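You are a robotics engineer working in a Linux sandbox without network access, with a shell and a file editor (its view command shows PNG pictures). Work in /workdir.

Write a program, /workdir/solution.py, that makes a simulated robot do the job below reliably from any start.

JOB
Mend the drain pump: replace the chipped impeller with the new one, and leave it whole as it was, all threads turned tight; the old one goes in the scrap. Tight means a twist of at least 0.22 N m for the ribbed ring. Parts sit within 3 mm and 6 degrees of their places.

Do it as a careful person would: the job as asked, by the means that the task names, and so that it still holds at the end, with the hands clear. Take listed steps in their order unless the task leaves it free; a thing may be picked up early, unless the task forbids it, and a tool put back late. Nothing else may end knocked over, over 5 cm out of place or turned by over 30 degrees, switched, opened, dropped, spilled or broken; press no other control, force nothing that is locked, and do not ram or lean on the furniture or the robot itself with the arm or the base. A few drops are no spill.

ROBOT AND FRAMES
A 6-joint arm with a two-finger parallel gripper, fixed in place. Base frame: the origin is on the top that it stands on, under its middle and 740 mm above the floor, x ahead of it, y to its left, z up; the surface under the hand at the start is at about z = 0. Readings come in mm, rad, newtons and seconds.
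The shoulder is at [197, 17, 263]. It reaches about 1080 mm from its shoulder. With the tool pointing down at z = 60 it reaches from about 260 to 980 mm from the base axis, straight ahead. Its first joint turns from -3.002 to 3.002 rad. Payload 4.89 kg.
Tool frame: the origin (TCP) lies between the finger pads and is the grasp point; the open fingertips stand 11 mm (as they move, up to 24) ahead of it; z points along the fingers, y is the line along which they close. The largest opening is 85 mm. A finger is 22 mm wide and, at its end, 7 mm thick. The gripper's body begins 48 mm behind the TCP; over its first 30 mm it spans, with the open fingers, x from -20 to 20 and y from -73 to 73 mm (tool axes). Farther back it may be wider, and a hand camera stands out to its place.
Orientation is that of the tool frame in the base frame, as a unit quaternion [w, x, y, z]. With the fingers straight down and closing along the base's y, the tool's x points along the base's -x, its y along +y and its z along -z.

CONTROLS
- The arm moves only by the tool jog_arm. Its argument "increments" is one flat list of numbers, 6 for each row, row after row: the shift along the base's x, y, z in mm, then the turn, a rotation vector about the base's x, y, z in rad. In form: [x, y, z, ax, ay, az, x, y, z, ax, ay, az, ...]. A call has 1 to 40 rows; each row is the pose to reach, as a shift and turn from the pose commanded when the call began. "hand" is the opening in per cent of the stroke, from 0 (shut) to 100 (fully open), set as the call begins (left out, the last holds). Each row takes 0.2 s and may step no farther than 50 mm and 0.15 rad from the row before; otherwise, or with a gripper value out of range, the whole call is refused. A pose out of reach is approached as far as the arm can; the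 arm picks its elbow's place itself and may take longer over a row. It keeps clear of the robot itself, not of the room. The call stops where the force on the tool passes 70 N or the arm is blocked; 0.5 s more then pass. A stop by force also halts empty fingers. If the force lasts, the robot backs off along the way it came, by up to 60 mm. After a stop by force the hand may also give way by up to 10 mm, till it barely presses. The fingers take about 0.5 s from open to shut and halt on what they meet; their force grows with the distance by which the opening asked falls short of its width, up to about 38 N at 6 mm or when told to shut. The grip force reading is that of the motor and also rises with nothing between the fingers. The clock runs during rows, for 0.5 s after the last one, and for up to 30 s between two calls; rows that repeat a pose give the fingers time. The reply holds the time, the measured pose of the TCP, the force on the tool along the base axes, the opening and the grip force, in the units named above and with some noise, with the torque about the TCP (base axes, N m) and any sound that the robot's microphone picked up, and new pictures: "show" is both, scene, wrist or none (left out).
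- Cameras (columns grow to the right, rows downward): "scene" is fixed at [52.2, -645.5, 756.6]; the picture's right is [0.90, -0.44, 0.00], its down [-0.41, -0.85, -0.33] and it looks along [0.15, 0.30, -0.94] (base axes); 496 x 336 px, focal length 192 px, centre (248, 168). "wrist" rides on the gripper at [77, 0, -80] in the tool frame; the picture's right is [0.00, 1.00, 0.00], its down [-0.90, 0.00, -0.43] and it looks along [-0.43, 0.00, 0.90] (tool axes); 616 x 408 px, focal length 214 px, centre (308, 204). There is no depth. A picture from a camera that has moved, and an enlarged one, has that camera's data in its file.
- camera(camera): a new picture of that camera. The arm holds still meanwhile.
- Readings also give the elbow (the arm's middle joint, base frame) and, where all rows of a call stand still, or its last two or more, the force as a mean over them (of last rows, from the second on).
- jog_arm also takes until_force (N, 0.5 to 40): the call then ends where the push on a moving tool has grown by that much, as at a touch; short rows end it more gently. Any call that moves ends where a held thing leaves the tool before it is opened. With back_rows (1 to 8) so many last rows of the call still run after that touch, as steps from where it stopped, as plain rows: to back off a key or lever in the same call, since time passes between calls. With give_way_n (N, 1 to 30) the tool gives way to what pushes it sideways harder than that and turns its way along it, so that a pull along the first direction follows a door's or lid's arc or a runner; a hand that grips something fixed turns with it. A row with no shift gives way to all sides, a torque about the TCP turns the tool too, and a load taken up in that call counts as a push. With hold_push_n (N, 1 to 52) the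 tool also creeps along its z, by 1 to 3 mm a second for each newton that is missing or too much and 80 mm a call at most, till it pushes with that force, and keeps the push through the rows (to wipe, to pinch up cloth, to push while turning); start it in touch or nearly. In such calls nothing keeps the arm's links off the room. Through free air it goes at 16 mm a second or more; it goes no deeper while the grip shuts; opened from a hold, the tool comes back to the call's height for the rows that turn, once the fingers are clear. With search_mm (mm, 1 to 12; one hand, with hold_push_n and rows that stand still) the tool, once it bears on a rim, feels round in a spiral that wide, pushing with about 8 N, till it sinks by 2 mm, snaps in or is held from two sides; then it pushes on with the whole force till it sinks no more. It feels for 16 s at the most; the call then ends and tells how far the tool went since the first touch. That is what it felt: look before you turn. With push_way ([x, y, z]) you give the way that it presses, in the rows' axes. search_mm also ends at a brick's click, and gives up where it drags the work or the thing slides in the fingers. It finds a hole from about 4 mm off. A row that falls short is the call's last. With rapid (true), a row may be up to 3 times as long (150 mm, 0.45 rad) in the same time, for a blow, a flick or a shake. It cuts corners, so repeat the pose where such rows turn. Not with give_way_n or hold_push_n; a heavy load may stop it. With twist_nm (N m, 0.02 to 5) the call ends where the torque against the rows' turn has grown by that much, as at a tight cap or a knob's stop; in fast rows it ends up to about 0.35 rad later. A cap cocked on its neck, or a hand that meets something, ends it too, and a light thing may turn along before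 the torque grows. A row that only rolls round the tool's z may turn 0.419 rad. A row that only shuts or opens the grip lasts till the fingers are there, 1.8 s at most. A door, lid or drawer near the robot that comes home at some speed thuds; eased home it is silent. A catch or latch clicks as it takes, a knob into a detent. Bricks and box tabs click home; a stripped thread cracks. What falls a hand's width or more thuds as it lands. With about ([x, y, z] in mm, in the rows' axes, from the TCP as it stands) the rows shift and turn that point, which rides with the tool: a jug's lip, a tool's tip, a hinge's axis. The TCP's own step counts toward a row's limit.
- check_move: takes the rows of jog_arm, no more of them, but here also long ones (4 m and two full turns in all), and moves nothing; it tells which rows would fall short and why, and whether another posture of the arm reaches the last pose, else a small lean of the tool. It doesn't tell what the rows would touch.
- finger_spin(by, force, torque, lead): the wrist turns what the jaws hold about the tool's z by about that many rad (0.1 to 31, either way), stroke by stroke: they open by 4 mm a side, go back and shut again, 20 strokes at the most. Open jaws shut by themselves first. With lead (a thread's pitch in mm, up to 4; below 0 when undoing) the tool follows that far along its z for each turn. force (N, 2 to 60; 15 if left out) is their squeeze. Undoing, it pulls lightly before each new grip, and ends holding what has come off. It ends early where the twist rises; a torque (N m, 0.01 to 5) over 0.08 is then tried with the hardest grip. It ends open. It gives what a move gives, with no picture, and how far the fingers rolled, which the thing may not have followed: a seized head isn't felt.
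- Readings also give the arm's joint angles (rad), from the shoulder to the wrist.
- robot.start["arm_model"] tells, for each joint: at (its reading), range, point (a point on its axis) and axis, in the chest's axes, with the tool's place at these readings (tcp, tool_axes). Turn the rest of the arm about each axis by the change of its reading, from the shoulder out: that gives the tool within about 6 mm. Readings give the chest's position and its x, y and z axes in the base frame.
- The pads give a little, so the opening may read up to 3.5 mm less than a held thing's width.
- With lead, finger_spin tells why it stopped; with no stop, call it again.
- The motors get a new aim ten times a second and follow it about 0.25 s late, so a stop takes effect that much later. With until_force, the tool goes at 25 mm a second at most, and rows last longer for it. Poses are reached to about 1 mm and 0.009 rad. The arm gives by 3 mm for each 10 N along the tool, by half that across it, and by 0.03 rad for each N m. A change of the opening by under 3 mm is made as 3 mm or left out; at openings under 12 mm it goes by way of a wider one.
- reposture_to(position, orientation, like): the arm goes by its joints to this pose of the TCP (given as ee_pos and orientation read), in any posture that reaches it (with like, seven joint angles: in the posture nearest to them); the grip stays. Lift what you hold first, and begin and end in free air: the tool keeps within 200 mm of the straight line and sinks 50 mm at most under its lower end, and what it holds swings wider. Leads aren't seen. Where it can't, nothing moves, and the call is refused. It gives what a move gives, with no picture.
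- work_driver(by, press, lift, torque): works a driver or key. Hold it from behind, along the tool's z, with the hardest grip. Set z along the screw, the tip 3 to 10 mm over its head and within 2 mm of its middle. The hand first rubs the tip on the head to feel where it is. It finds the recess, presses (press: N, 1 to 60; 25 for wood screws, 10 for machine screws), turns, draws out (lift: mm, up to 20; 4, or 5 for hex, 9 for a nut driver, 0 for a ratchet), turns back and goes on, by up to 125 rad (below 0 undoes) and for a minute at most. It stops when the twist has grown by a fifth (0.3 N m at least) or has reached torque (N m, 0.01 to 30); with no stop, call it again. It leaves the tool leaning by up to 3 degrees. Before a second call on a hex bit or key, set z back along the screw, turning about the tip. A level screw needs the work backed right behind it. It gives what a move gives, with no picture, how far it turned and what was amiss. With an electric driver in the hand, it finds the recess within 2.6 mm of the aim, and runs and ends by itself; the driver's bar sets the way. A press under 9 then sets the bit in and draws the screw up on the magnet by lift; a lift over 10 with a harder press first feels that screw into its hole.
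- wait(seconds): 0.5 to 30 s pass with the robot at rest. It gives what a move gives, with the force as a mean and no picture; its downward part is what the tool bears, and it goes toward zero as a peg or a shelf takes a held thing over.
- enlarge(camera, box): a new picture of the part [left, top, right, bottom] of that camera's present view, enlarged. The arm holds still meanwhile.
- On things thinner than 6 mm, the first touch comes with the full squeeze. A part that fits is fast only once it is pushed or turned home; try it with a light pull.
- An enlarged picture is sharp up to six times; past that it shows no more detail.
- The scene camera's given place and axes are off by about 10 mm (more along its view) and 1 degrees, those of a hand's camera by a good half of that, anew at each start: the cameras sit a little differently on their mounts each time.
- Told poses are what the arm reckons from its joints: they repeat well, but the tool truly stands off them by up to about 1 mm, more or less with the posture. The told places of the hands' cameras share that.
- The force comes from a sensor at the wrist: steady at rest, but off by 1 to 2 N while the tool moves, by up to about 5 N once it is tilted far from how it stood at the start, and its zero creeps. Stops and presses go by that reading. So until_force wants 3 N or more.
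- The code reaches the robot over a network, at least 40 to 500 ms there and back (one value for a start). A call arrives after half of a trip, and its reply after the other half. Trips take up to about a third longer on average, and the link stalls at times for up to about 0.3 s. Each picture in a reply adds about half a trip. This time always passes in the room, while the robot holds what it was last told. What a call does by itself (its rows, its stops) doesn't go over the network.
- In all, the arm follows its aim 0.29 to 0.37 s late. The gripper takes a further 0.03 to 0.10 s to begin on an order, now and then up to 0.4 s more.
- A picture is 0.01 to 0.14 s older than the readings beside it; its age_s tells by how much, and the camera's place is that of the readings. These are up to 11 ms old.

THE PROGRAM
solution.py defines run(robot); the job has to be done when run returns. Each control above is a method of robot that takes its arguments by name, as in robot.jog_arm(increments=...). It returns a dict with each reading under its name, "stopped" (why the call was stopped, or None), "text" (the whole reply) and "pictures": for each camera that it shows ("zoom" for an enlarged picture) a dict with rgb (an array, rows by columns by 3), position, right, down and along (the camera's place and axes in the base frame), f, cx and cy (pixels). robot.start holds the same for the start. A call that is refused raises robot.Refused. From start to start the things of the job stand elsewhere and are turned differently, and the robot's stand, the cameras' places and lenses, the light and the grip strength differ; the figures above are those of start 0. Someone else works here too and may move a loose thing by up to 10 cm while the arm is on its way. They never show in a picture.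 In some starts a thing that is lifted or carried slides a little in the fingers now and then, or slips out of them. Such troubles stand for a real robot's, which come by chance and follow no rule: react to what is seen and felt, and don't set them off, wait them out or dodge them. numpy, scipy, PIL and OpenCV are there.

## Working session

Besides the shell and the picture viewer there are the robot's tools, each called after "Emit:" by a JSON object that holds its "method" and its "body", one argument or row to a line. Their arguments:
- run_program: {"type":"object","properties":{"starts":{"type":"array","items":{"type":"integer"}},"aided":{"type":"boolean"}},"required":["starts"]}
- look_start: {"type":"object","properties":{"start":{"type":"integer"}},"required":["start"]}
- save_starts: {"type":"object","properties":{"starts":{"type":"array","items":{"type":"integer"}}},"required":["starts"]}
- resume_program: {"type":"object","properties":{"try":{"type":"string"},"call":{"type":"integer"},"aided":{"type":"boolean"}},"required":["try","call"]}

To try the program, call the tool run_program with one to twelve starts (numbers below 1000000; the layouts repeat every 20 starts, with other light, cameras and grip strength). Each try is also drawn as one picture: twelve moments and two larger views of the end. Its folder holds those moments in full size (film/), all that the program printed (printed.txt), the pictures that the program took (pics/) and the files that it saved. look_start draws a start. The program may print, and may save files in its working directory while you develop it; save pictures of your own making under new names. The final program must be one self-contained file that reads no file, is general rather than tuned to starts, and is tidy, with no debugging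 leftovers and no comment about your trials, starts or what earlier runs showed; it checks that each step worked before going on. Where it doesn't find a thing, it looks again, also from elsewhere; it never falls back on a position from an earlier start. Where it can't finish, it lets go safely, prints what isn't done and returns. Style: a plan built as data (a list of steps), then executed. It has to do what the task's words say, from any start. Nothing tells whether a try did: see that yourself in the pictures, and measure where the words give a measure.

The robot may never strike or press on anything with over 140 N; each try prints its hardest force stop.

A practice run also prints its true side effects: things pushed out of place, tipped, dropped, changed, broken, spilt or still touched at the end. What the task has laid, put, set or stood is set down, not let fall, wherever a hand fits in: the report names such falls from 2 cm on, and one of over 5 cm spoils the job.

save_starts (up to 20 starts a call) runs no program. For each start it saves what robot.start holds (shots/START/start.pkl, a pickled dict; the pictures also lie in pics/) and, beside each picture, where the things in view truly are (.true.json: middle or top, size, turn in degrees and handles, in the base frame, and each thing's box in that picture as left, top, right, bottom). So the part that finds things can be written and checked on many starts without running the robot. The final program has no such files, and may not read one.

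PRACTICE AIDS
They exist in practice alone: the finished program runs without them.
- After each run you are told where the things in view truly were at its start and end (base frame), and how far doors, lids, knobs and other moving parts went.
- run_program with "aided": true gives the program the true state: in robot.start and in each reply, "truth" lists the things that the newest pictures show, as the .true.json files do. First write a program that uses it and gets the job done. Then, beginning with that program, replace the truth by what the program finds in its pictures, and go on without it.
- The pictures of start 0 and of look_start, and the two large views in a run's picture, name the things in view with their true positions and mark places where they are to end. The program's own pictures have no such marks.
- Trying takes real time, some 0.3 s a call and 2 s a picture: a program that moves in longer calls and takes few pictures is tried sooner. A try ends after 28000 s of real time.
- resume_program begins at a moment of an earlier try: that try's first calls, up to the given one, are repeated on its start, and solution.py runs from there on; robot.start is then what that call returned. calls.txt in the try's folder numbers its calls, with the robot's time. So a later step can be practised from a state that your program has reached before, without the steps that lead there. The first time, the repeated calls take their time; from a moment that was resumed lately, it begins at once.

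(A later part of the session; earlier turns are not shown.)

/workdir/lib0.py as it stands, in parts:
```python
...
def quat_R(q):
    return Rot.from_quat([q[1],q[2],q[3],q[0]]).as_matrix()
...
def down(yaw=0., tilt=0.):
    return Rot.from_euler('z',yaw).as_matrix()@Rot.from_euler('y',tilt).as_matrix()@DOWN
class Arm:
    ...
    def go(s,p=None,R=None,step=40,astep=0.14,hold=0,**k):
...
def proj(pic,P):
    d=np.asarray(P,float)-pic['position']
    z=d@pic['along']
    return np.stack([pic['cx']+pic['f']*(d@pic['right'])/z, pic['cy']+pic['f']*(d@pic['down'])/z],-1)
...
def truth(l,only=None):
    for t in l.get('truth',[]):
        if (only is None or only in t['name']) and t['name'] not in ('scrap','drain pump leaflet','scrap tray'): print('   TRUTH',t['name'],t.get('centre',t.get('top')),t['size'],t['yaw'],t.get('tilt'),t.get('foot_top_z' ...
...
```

```bash
cd /workdir && d=$(ls -d runs/* | tail -1); cut -c1-260 $d/printed.txt | grep -v "^chest\|^elbow\|^joint\|^orient\|^time\|^ee_pos"; tail -7 $d/calls.txt
```

```text
t 525.2 p [254.6, -600.9, 103.7] yaw -179.8 F [-0.6, 0.2, -0.5] T [-0.02, -0.09, -0.02] gap 71.2 0.0 ['mean force: [-0.35, 0.33, -0.59]', 'fingers rolled: 6.283', 'strokes: 3']
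[-1.473, 0.585, 0.0, 1.751, 2.334, 1.567, 1.663]
force: [-0.6, 0.2, -0.5]
mean force: [-0.35, 0.33, -0.59]
torque: [-0.02, -0.09, -0.02]
finger_gap: 71.2
gripper_force: 0.0
fingers rolled: 6.283
strokes: 3
t 526.4 p [254.6, -600.9, 103.7] yaw -179.8 F [-0.5, 0.7, -0.5] T [-0.11, -0.08, -0.02] gap 71.2 0.0 ['mean force: [-0.58, 0.33, -0.7]']
   TRUTH ribbed ring [255.0, -600.0, 79.0] [58.0, 58.0, 20.0] -99.0 0 [69.0, 89.0]
   TRUTH pump housing [255.0, -599.0, 111.0] [49.0, 49.0, 66.0] -90.0 0 [78.0, 144.0]
t 555.4 p [254.4, -600.6, 101.6] yaw -179.7 F [0.3, 1.4, 0.1] T [-0.22, 0.01, -0.01] gap 71.2 0.0 ['mean force: [0.21, 1.28, 0.0]', 'fingers rolled: 6.283', 'strokes: 3']
[-1.473, 0.586, 0.0, 1.758, 2.349, 1.569, 1.665]
force: [0.3, 1.4, 0.1]
mean force: [0.21, 1.28, 0.0]
torque: [-0.22, 0.01, -0.01]
finger_gap: 71.2
gripper_force: 0.0
fingers rolled: 6.283
strokes: 3
t 556.6 p [254.4, -600.6, 101.5] yaw -179.7 F [0.2, 1.4, 0.4] T [-0.23, 0.0, -0.01] gap 71.2 0.0 ['mean force: [0.29, 1.28, 0.02]']
   TRUTH ribbed ring [255.0, -600.0, 76.0] [58.0, 58.0, 20.0] -100.0 0 [66.0, 86.0]
   TRUTH pump housing [255.0, -599.0, 111.0] [49.0, 49.0, 66.0] -90.0 0 [78.0, 144.0]
t 569.6 p [254.3, -600.6, 101.7] yaw 176.0 F [-1.1, -0.3, -1.0] T [0.02, -0.18, 0.0] gap 71.2 0.0 ['mean force: [-0.97, 0.08, -1.02]', 'fingers rolled: 0.0', 'strokes: 2', 'stopped: the twist at the wrist rose to the torque asked for']
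[-1.473, 0.586, 0.0, 1.758, 2.349, 1.569, 1.738]
force: [-1.1, -0.3, -1.0]
mean force: [-0.97, 0.08, -1.02]
torque: [0.02, -0.18, 0.0]
finger_gap: 71.2
gripper_force: 0.0
fingers rolled: 0.0
strokes: 2
stopped: the twist at the wrist rose to the torque asked for
t 570.7 p [254.3, -600.6, 101.7] yaw 176.0 F [-1.0, 0.0, -1.2] T [-0.03, -0.16, 0.0] gap 71.2 0.0 ['mean force: [-1.03, -0.13, -1.11]']
   TRUTH ribbed ring [255.0, -600.0, 76.0] [58.0, 58.0, 20.0] -106.0 0 [66.0, 86.0]
   TRUTH pump housing [255.0, -599.0, 111.0] [49.0, 49.0, 66.0] -90.0 0 [78.0, 144.0]
229 505.2 s jog_arm
230 525.2 s finger_spin
231 526.4 s jog_arm
232 555.4 s finger_spin
233 556.6 s jog_arm
234 569.6 s finger_spin
235 570.7 s jog_arm
```

```bash
cd /workdir && cat lib0.py > solution.py; cat >> solution.py <<'E'
def run(robot):
    a=Arm(robot)
    a.go([255,-600,99],a.R)
    a.go(hand=0,hold=4)
    def turn(d,**k): a.go(R=Rot.from_euler('z',np.radians(d)).as_matrix()@a.R,**k)
    print('undo')
    for i in range(10): turn(1.5,astep=0.01,hold=2)
    a.go(show='wrist');truth(a.last,'ring')
    print('do')
    for i in range(26):
        turn(-2,astep=0.01,hold=2)
        if 'sound' in a.last['text']: break
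    a.go(show='wrist');truth(a.last,'ring');truth(a.last,'hous')
    a.go(hand=85,hold=2)
    a.go(a.p+[0,0,80])
E
```

```text
(no output)
```

Emit:
{"method": "resume_program", "body": {
  "try": "010_start0",
  "call": 235,
  "aided": true
}}

```text
start 0: the program ran to its end; ended at 656 s after 42 calls; force stops 0; side effects: none; picture: runs/011_start0/film.png
truly, at the start (base frame, mm): new impeller middle [295.0, -825.0, 12.0], turned -141.0 degrees; pump housing middle [255.0, -600.0, 111.0], turned -90.0 degrees; ribbed ring middle [255.0, -600.0, 76.0], turned -90.0 degrees; scrap top [161.0, -838.0, 4.0], turned -97.0 degrees; drain pump leaflet middle [516.0, -635.0, 133.0], turned -78.0 degrees
truly, at the end (base frame, mm): pump housing middle [255.0, -599.0, 111.0], turned -93.0 degrees; ribbed ring middle [255.0, -600.0, 76.0], turned -110.0 degrees; chipped impeller middle [161.0, -838.0, 16.0], turned -90.0 degrees; scrap top [161.0, -838.0, 4.0], turned -97.0 degrees; drain pump leaflet middle [516.0, -635.0, 133.0], turned -78.0 degrees; scrap tray middle [161.0, -838.0, 13.0], turned -97.0 degrees
 T [0.04, -0.14, 1.14] gap 57.6 38.2 ['mean force: [0.5, -3.17, 2.46]']
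t 623.3 p [255.8, -601.1, 100.7] yaw 167.3 F [0.1, -7.8, 2.9] T [0.44, -0.25, 1.01] gap 57.6 37.6 ['mean force: [-0.04, -6.49, 2.11]']
t 625.5 p [255.8, -601.1, 100.9] yaw 165.1 F [0.6, -4.5, 3.5] T [-0.66, 0.06, 0.74] gap 58.0 37.8 ['mean force: [0.07, -5.47, 3.77]']
t 627.6 p [255.1, -600.8, 101.3] yaw 162.7 F [-0.7, -3.7, 5.4] T [0.17, -0.1, 0.89] gap 58.0 37.7 ['mean force: [-0.6, -4.24, 3.99]']
t 629.8 p [255.0, -600.7, 101.3] yaw 160.5 F [-2.7, -3.5, 6.3] T [0.7, -0.23, 0.69] gap 58.0 38.1 ['mean force: [-2.38, -3.73, 4.27]']
t 631.9 p [255.4, -601.0, 101.4] yaw 158.3 F [-1.3, -3.3, 3.7] T [-0.71, 0.11, 0.36] gap 58.0 37.2 ['mean force: [-2.1, -3.94, 4.98]']
t 634.1 p [254.9, -600.7, 101.4] yaw 156.3 F [-2.3, -3.2, 3.4] T [-0.54, -0.02, 0.39] gap 57.6 37.8 ['mean force: [-1.97, -4.2, 5.1]']
t 636.2 p [255.0, -600.7, 101.3] yaw 153.9 F [-1.2, -2.7, 5.6] T [0.26, -0.14, 0.39] gap 57.6 38.0 ['mean force: [-1.67, -3.75, 4.4]']
t 638.4 p [255.1, -600.8, 101.2] yaw 152.0 F [0.0, -4.9, 5.2] T [0.33, -0.24, 0.47] gap 57.2 37.4 ['mean force: [-0.29, -4.06, 4.23]']
t 640.5 p [255.1, -600.8, 101.2] yaw 150.2 F [-1.8, -3.2, 3.5] T [-0.44, 0.08, 0.49] gap 56.8 37.0 ['mean force: [-2.03, -2.98, 4.59]']
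t 642.7 p [255.2, -600.9, 101.1] yaw 148.7 F [-1.3, -2.5, 6.2] T [0.16, -0.07, 1.0] gap 57.2 37.7 ['mean force: [-0.96, -3.59, 4.63]']
t 644.9 p [255.1, -600.9, 101.1] yaw 147.4 F [0.6, -5.3, 2.7] T [-0.12, 0.07, 0.93] gap 57.2 37.6 ['mean force: [0.52, -4.54, 3.8]']
t 647.0 p [255.2, -600.9, 101.0] yaw 145.2 F [-2.0, -3.1, 5.4] T [0.14, -0.13, 1.2] gap 57.6 38.1 ['mean force: [-1.62, -3.43, 4.08]']
t 649.2 p [255.0, -600.8, 101.1] yaw 143.2 F [0.5, -3.4, 4.1] T [-0.33, 0.28, 0.96] gap 57.6 37.6 ['mean force: [0.27, -4.18, 4.16]']
t 651.4 p [254.9, -600.8, 101.3] yaw 140.8 F [0.8, -3.7, 2.9] T [-0.49, 0.36, 0.67] gap 58.0 37.3 ['mean force: [-0.51, -4.59, 4.23]']
t 652.5 p [254.9, -600.8, 101.3] yaw 140.4 F [-2.3, -2.6, 6.7] T [0.33, -0.33, 0.89] gap 58.0 37.9 ['mean force: [-1.71, -3.33, 4.66]']
   TRUTH ribbed ring [255.0, -600.0, 76.0] [58.0, 58.0, 20.0] -110.0 0 [66.0, 86.0]
   TRUTH pump housing [255.0, -599.0, 111.0] [49.0, 49.0, 66.0] -93.0 0 [78.0, 144.0]
t 654.8 p [254.9, -600.8, 101.3] yaw 140.2 F [-0.2, -0.5, 0.0] T [0.06, -0.04, 0.0] gap 72.8 0.0 ['mean force: [-0.24, -0.67, 0.1]']
t 656.2 p [255.4, -599.5, 178.9] yaw 139.1 F [-1.4, 0.2, -0.4] T [-0.04, -0.23, -0.03] gap 72.8 0.0 []
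```

```bash
cd /workdir && d=$(ls -d runs/* | tail -1); cut -c1-200 $d/printed.txt | sed "s/'mean force[^]]*\]'//" | head -32
```

```text
t 572.1 p [254.8, -600.0, 99.5] yaw 176.0 F [-0.6, 0.1, -1.3] T [-0.03, -0.12, 0.0] gap 71.2 0.0 []
t 574.2 p [254.7, -600.7, 100.6] yaw 175.9 F [-1.4, 0.0, 2.5] T [-0.45, 0.04, -0.1] gap 57.2 37.5 []
undo
t 576.2 p [254.7, -600.7, 100.8] yaw 176.4 F [-1.6, -1.4, 2.1] T [-0.53, -0.03, -0.76] gap 57.2 37.4 []
t 578.4 p [254.6, -600.7, 100.7] yaw 178.2 F [-2.0, -5.9, 2.3] T [0.76, 0.03, -0.49] gap 57.2 37.8 []
t 580.4 p [254.5, -600.8, 100.7] yaw 179.5 F [-2.3, -7.0, 2.5] T [0.91, 0.01, -0.56] gap 57.2 36.9 []
t 582.4 p [254.5, -600.7, 100.7] yaw -178.5 F [-2.7, -1.8, 3.1] T [-0.37, -0.14, -0.33] gap 57.2 37.3 []
t 584.3 p [254.5, -600.7, 100.8] yaw -176.4 F [-2.1, -3.9, 0.1] T [-0.76, -0.15, -0.1] gap 57.2 37.4 []
t 586.2 p [254.7, -600.8, 100.7] yaw -175.0 F [-2.4, -4.8, 2.1] T [0.01, 0.03, -0.06] gap 57.2 38.0 []
t 588.2 p [254.7, -600.8, 100.7] yaw -173.3 F [-2.2, -4.8, 2.7] T [0.06, 0.04, -0.04] gap 57.2 37.5 []
t 590.2 p [254.7, -600.8, 100.8] yaw -171.7 F [-2.7, -4.1, 1.9] T [-0.06, -0.03, -0.05] gap 57.2 37.7 []
t 592.1 p [254.7, -600.8, 100.8] yaw -170.4 F [-2.4, -4.6, 4.4] T [0.24, -0.02, -0.05] gap 57.2 37.8 []
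t 594.0 p [254.7, -600.8, 100.8] yaw -169.0 F [-2.3, -3.3, 4.3] T [0.06, -0.02, -0.06] gap 57.2 38.0 []
t 595.2 p [254.8, -600.8, 100.8] yaw -168.9 F [-2.3, -3.6, 4.2] T [0.06, -0.03, -0.06] gap 57.2 37.7 []
   TRUTH ribbed ring [255.0, -600.0, 76.0] [58.0, 58.0, 20.0] -92.0 0 [66.0, 86.0]
do
t 597.5 p [254.8, -600.8, 100.8] yaw -170.6 F [-3.2, -3.2, 4.6] T [-0.05, -0.09, 0.02] gap 57.2 37.9 []
t 599.6 p [254.8, -600.8, 100.8] yaw -172.4 F [-2.2, -2.7, 3.6] T [-0.2, 0.05, 0.03] gap 57.2 37.5 []
t 601.8 p [254.8, -600.8, 100.7] yaw -174.6 F [-2.5, -3.5, 4.8] T [0.07, -0.07, -0.01] gap 57.2 37.2 []
t 603.9 p [254.9, -600.8, 100.7] yaw -176.7 F [-1.5, -7.9, -1.6] T [-0.06, 0.07, 0.04] gap 57.2 37.6 []
t 606.1 p [255.0, -600.7, 100.8] yaw -178.5 F [-2.8, -3.9, 2.5] T [-0.68, -0.19, 0.04] gap 57.2 37.8 []
t 608.3 p [255.3, -600.8, 100.5] yaw 179.8 F [-1.8, -3.7, 6.3] T [0.89, 0.07, 0.23] gap 56.8 37.3 []
t 610.4 p [255.3, -600.9, 100.6] yaw 177.9 F [1.0, -2.7, 3.2] T [-0.45, -0.09, 0.35] gap 56.8 37.5 []
t 612.5 p [255.4, -600.9, 100.7] yaw 176.4 F [0.6, -1.3, 2.8] T [-0.97, -0.04, 0.38] gap 56.8 36.8 []
t 614.7 p [255.5, -600.9, 100.6] yaw 174.7 F [-0.4, -4.3, 3.0] T [0.35, -0.29, 0.7] gap 57.2 37.8 []
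t 616.9 p [255.4, -600.9, 100.5] yaw 173.0 F [0.1, -3.8, 4.5] T [0.6, -0.28, 0.86] gap 57.2 37.6 []
t 619.0 p [255.5, -600.9, 100.4] yaw 171.2 F [-0.1, -3.8, 1.6] T [-0.09, -0.25, 0.9] gap 57.2 37.5 []
t 621.2 p [255.6, -601.0, 100.4] yaw 169.4 F [0.4, -2.3, 3.7] T [0.04, -0.14, 1.14] gap 57.6 38.2 []
t 623.3 p [255.8, -601.1, 100.7] yaw 167.3 F [0.1, -7.8, 2.9] T [0.44, -0.25, 1.01] gap 57.6 37.6 []
t 625.5 p [255.8, -601.1, 100.9] yaw 165.1 F [0.6, -4.5, 3.5] T [-0.66, 0.06, 0.74] gap 58.0 37.8 []
t 627.6 p [255.1, -600.8, 101.3] yaw 162.7 F [-0.7, -3.7, 5.4] T [0.17, -0.1, 0.89] gap 58.0 37.7 []
t 629.8 p [255.0, -600.7, 101.3] yaw 160.5 F [-2.7, -3.5, 6.3] T [0.7, -0.23, 0.69] gap 58.0 38.1 []
```

View /workdir/pics/ov_wrist1.png

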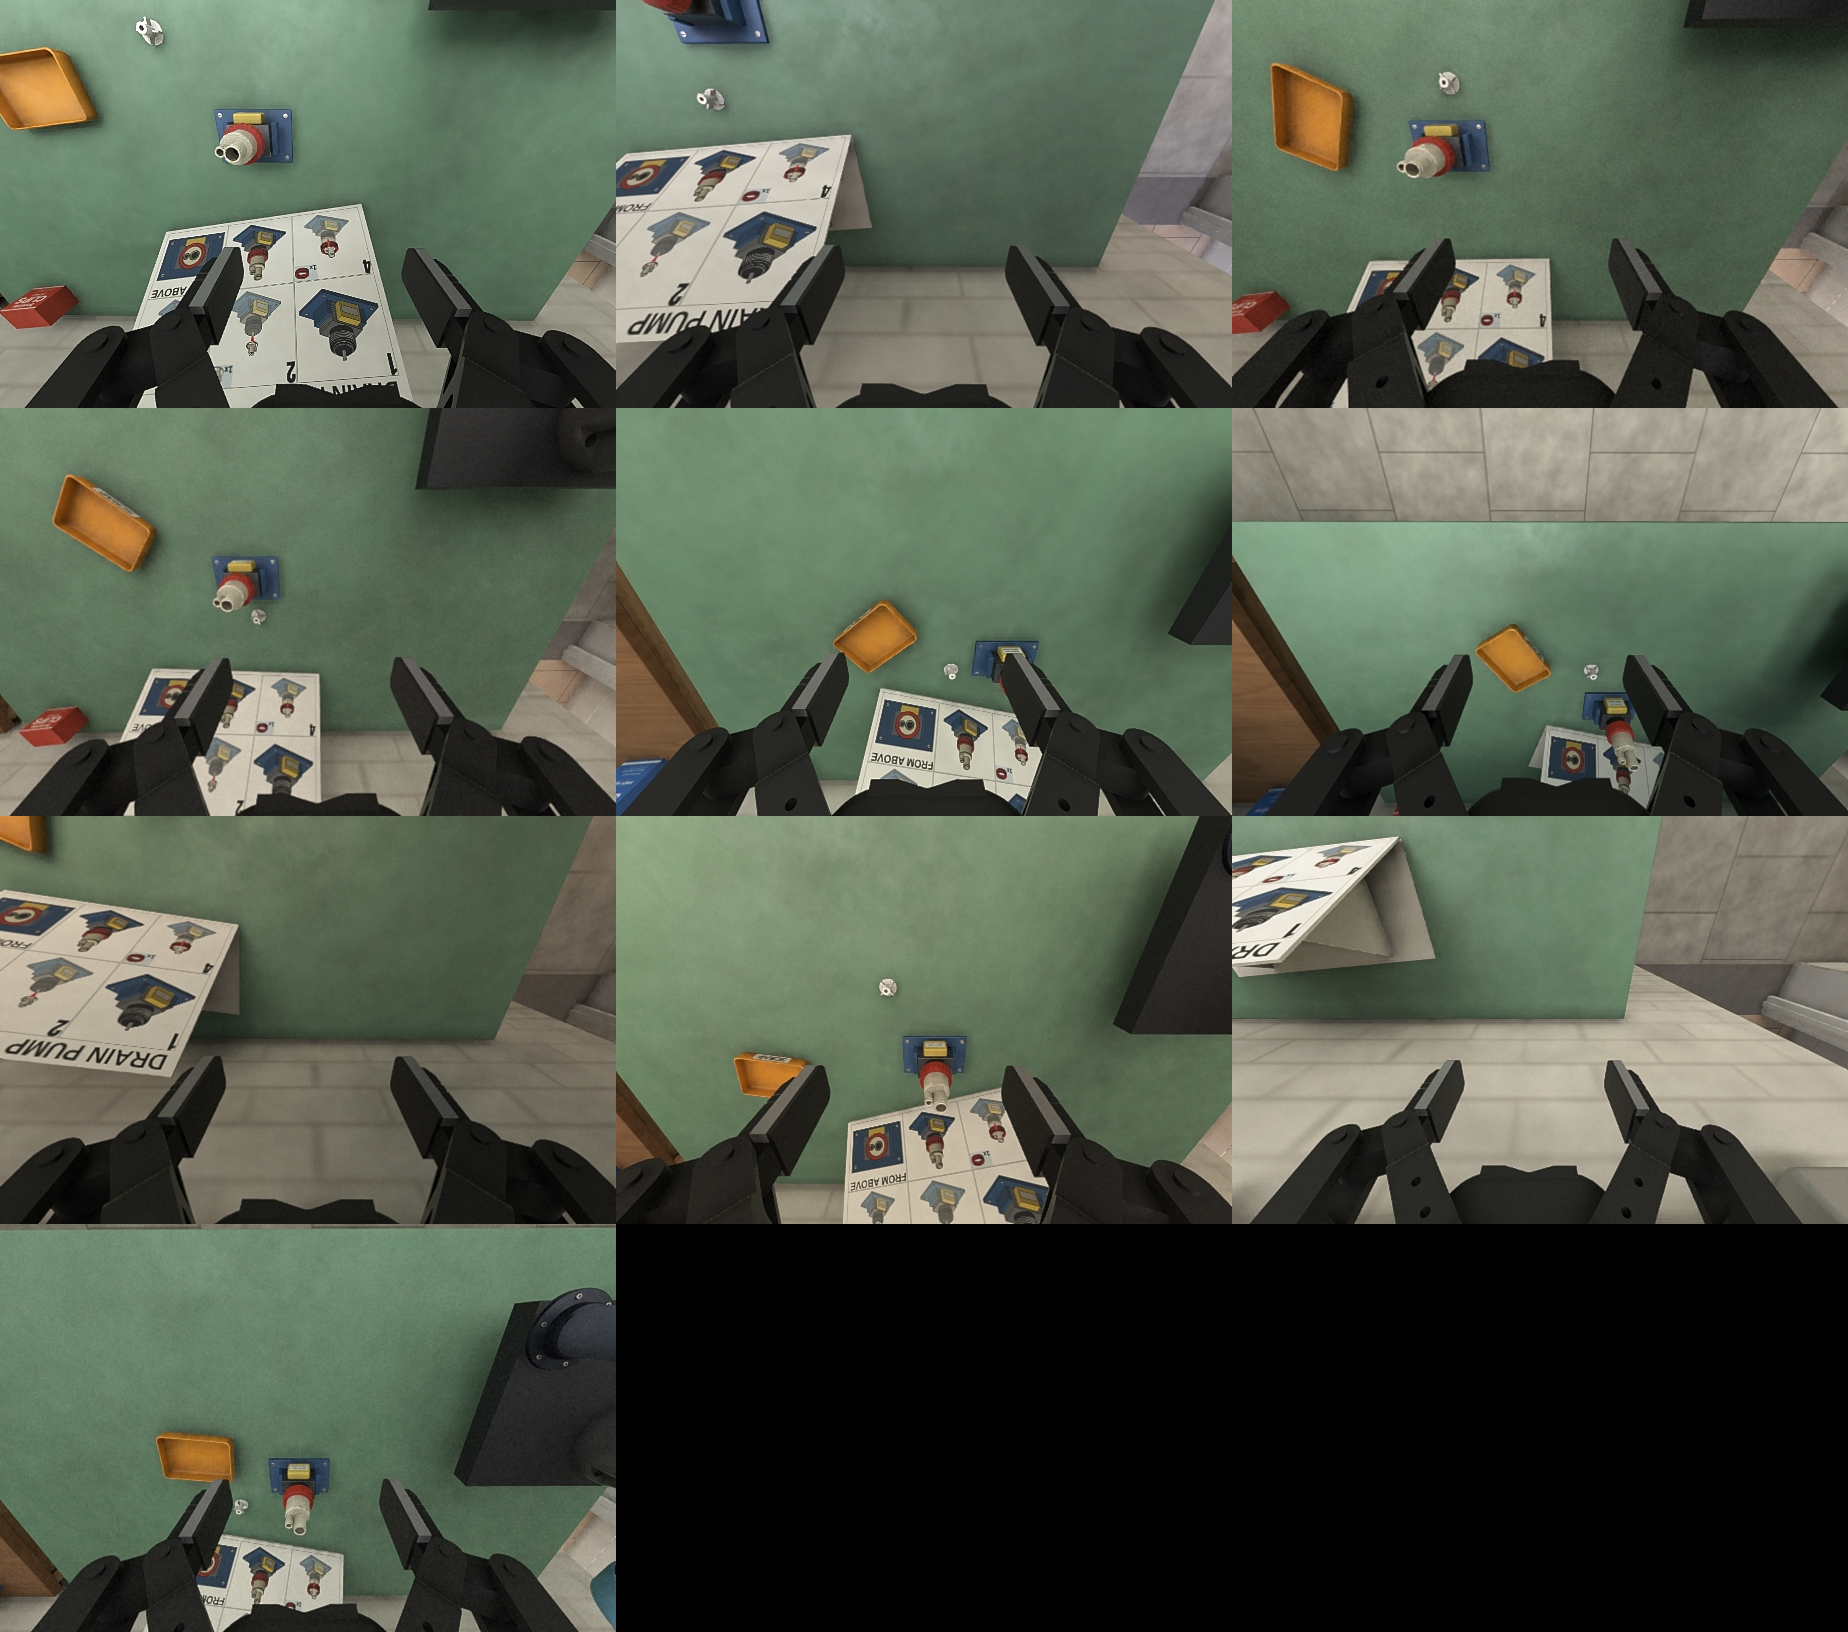

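View /workdir/pics/ov_scene1.png

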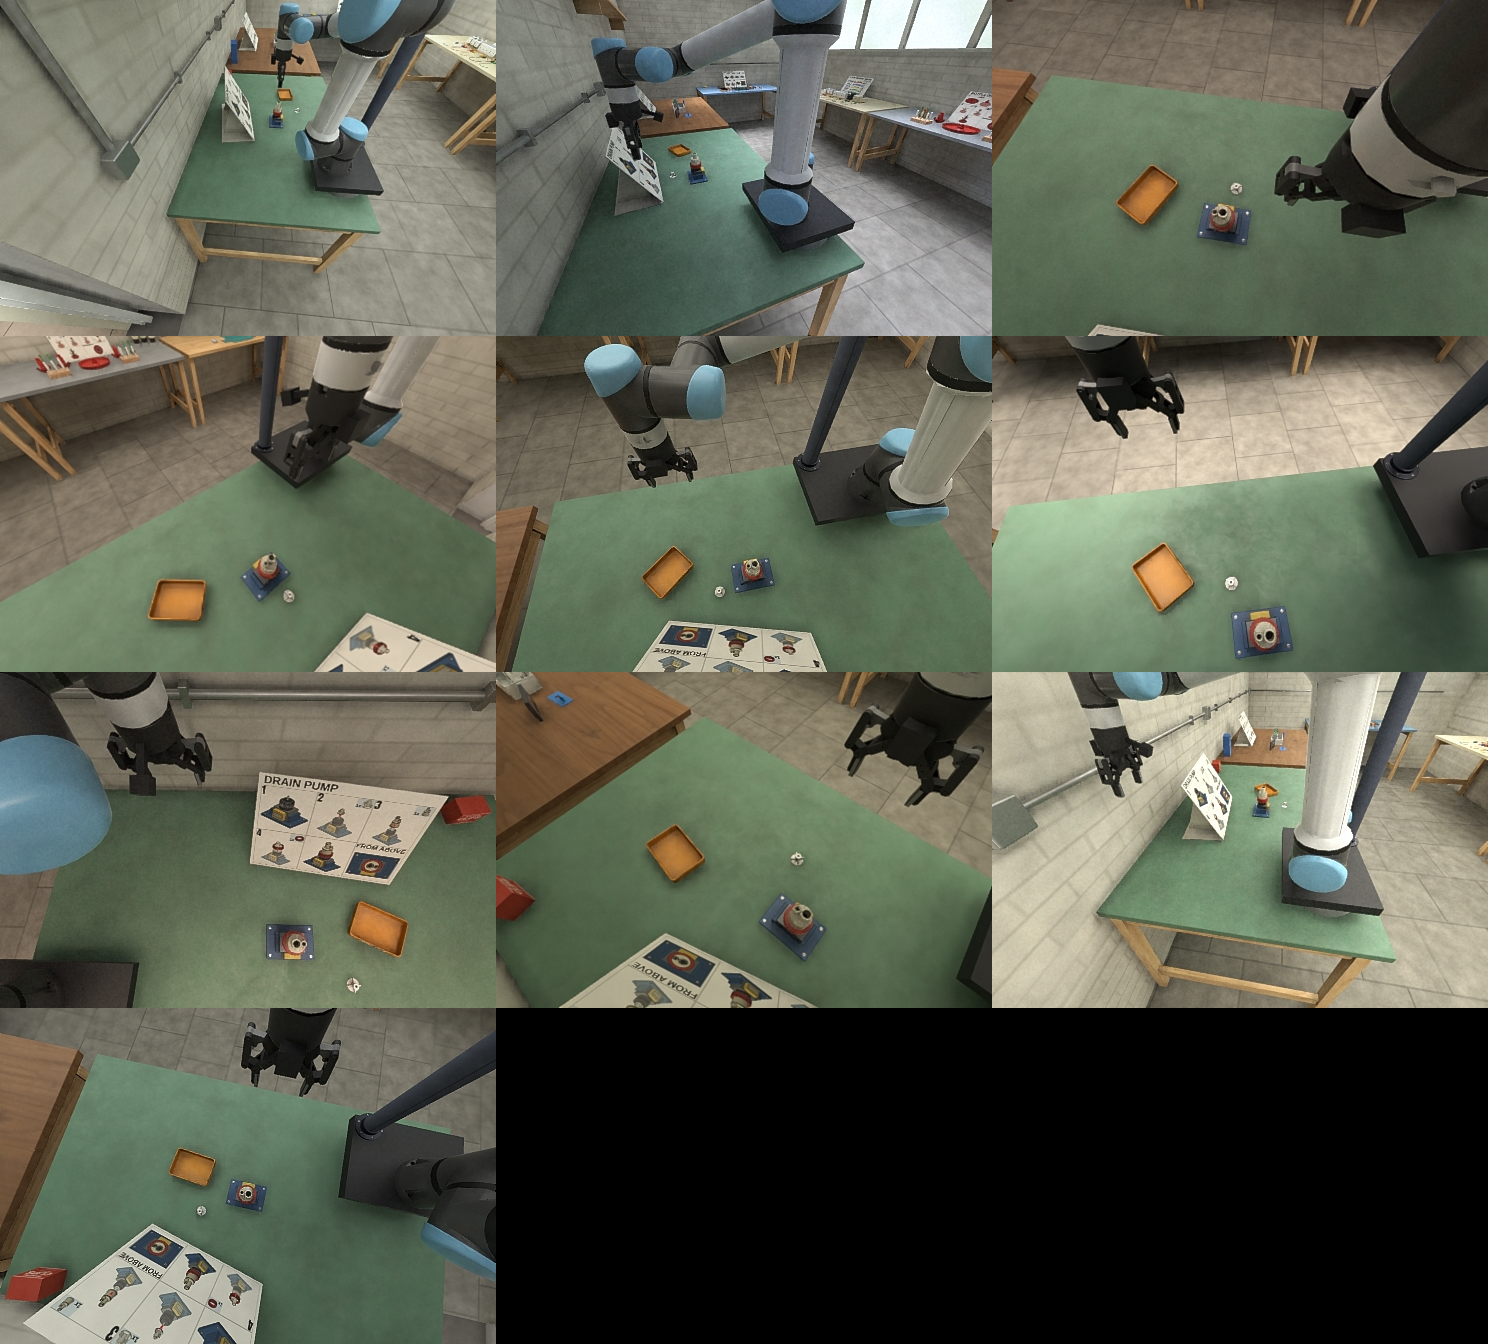

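```bash
cd /workdir && python3 - <<'E'
import pickle,numpy as np
from lib0 import *
np.set_printoptions(precision=3,suppress=True,linewidth=200)
for s in range(0,20,2):
    d=pickle.load(open(f'shots/{s}/start.pkl','rb')); w=d['pictures']['wrist']
    R=quat_R(d['orientation'])
    print(s,R.T@(w['position']-d['ee_pos']),R.T@w['along'],R.T@w['right'],w['f'],w['cx'],w['cy'],w['rgb'].shape,d['arm_model']['range'][0],d['arm_model']['range'][6],d['chest position'])
E
cat lib0.py > solution.py; cat >> solution.py <<'E'
def run(robot):
    a=Arm(robot)
    w=robot.start['pictures']['wrist']; R0=a.R; mp=R0.T@(w['position']-a.p); mR=R0.T@np.stack([w['right'],w['down'],w['along']],1)
    P=[np.array(t['centre']) for t in robot.start['truth'] if t['name']=='ribbed ring'][0]*[1,1,0]
    out=[]
    def shot(C,half):
        R=quat_R(a.last['orientation']); M=R@mR
        pic=dict(position=a.last['ee_pos']+R@mp,right=M[:,0],down=M[:,1],along=M[:,2],f=w['f'],cx=w['cx'],cy=w['cy'])
        u,v=proj(pic,C); h=half*pic['f']/((C-pic['position'])@pic['along'])
        r=robot.enlarge(camera='wrist',box=[int(max(0,u-h)),int(max(0,v-h)),int(min(616,u+h)),int(min(408,v+h))])
        out.append((a.last['ee_pos'],a.last['orientation'],r['pictures']['zoom'],[k for k in r]))
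    a.go([a.p[0],a.p[1],400],down(0))
    a.go(P+[0,0,400],down(0),show='wrist'); out.append((a.last['ee_pos'],a.last['orientation'],a.last['pictures']['wrist'],a.last['truth']))
    shot(P+[0,0,30],75)
    for off,z,yaw in [((0,0),200,0),((0,0),200,1.2),((0,0),200,-1.5),((0,0),200,-3),((-77,0),175,-3.1),((77,0),175,0),((0,0),175,0),((30,70),175,0),((30,-70),175,0),((0,0),125,0)]:
        if yaw==-1.5 or (yaw==0 and off[0]==77): a.go(R=down(-0.3 if yaw else -1.5))
        if z==125: a.go(P+[0,0,175])
        a.go(P+[*off,z],down(yaw)); shot(P+[0,0,20],65)
    a.go(P+[0,0,200])
    pickle.dump((P,out),open('cal.pkl','wb'))
E
```

```text
0 [ 77.099  -0.354 -81.2  ] [-0.43  -0.002  0.903] [-0.001  1.     0.001] 213.6 308.0 204.0 (408, 616, 3) [-2.96706, 2.96706] [-3.05433, 3.05433] [0.0, 0.1, 263.0]
2 [ 76.4    -0.362 -80.799] [-0.431  0.002  0.903] [-0.001  1.    -0.003] 213.6 308.0 204.0 (408, 616, 3) [-2.96706, 2.96706] [-3.05433, 3.05433] [-0.1, -0.1, 263.0]
4 [ 77.3   0.4 -81. ] [-0.432  0.001  0.902] [ 0.001  1.    -0.   ] 213.6 308.0 204.0 (408, 616, 3) [-2.96706, 2.96706] [-3.05433, 3.05433] [-0.1, -0.0, 263.0]
6 [ 76.661   0.261 -80.546] [-0.431 -0.001  0.902] [-0.  1.  0.] 213.6 308.0 204.0 (408, 616, 3) [-2.96706, 2.96706] [-3.05433, 3.05433] [-0.0, 0.0, 262.9]
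8 [ 77.039  -0.215 -80.554] [-0.43   0.     0.903] [-0.001  1.    -0.001] 213.6 308.0 204.0 (408, 616, 3) [-2.96706, 2.96706] [-3.05433, 3.05433] [-0.0, 0.1, 263.0]
10 [ 76.6    -0.208 -80.8  ] [-0.429  0.001  0.903] [-0.     1.    -0.001] 213.6 308.0 204.0 (408, 616, 3) [-2.96706, 2.96706] [-3.05433, 3.05433] [-0.0, 0.1, 263.1]
12 [ 76.5     0.362 -80.799] [-0.427 -0.001  0.904] [-0.001  1.     0.001] 213.6 308.0 204.0 (408, 616, 3) [-2.96706, 2.96706] [-3.05433, 3.05433] [0.1, 0.2, 262.9]
14 [ 77.5    -0.055 -80.8  ] [-0.431  0.002  0.902] [ 0.001  1.    -0.002] 213.6 308.0 204.0 (408, 616, 3) [-2.96706, 2.96706] [-3.05433, 3.05433] [0.2, -0.1, 262.8]
16 [ 76.901   0.546 -80.6  ] [-0.43  -0.001  0.903] [0.001 1.    0.002] 213.6 308.0 204.0 (408, 616, 3) [-2.96706, 2.96706] [-3.05433, 3.05433] [-0.2, 0.0, 263.1]
18 [ 77.1   0.2 -80.9] [-0.429 -0.001  0.903] [-0.001  1.     0.   ] 213.6 308.0 204.0 (408, 616, 3) [-2.96706, 2.96706] [-3.05433, 3.05433] [-0.2, -0.0, 263.0]
```

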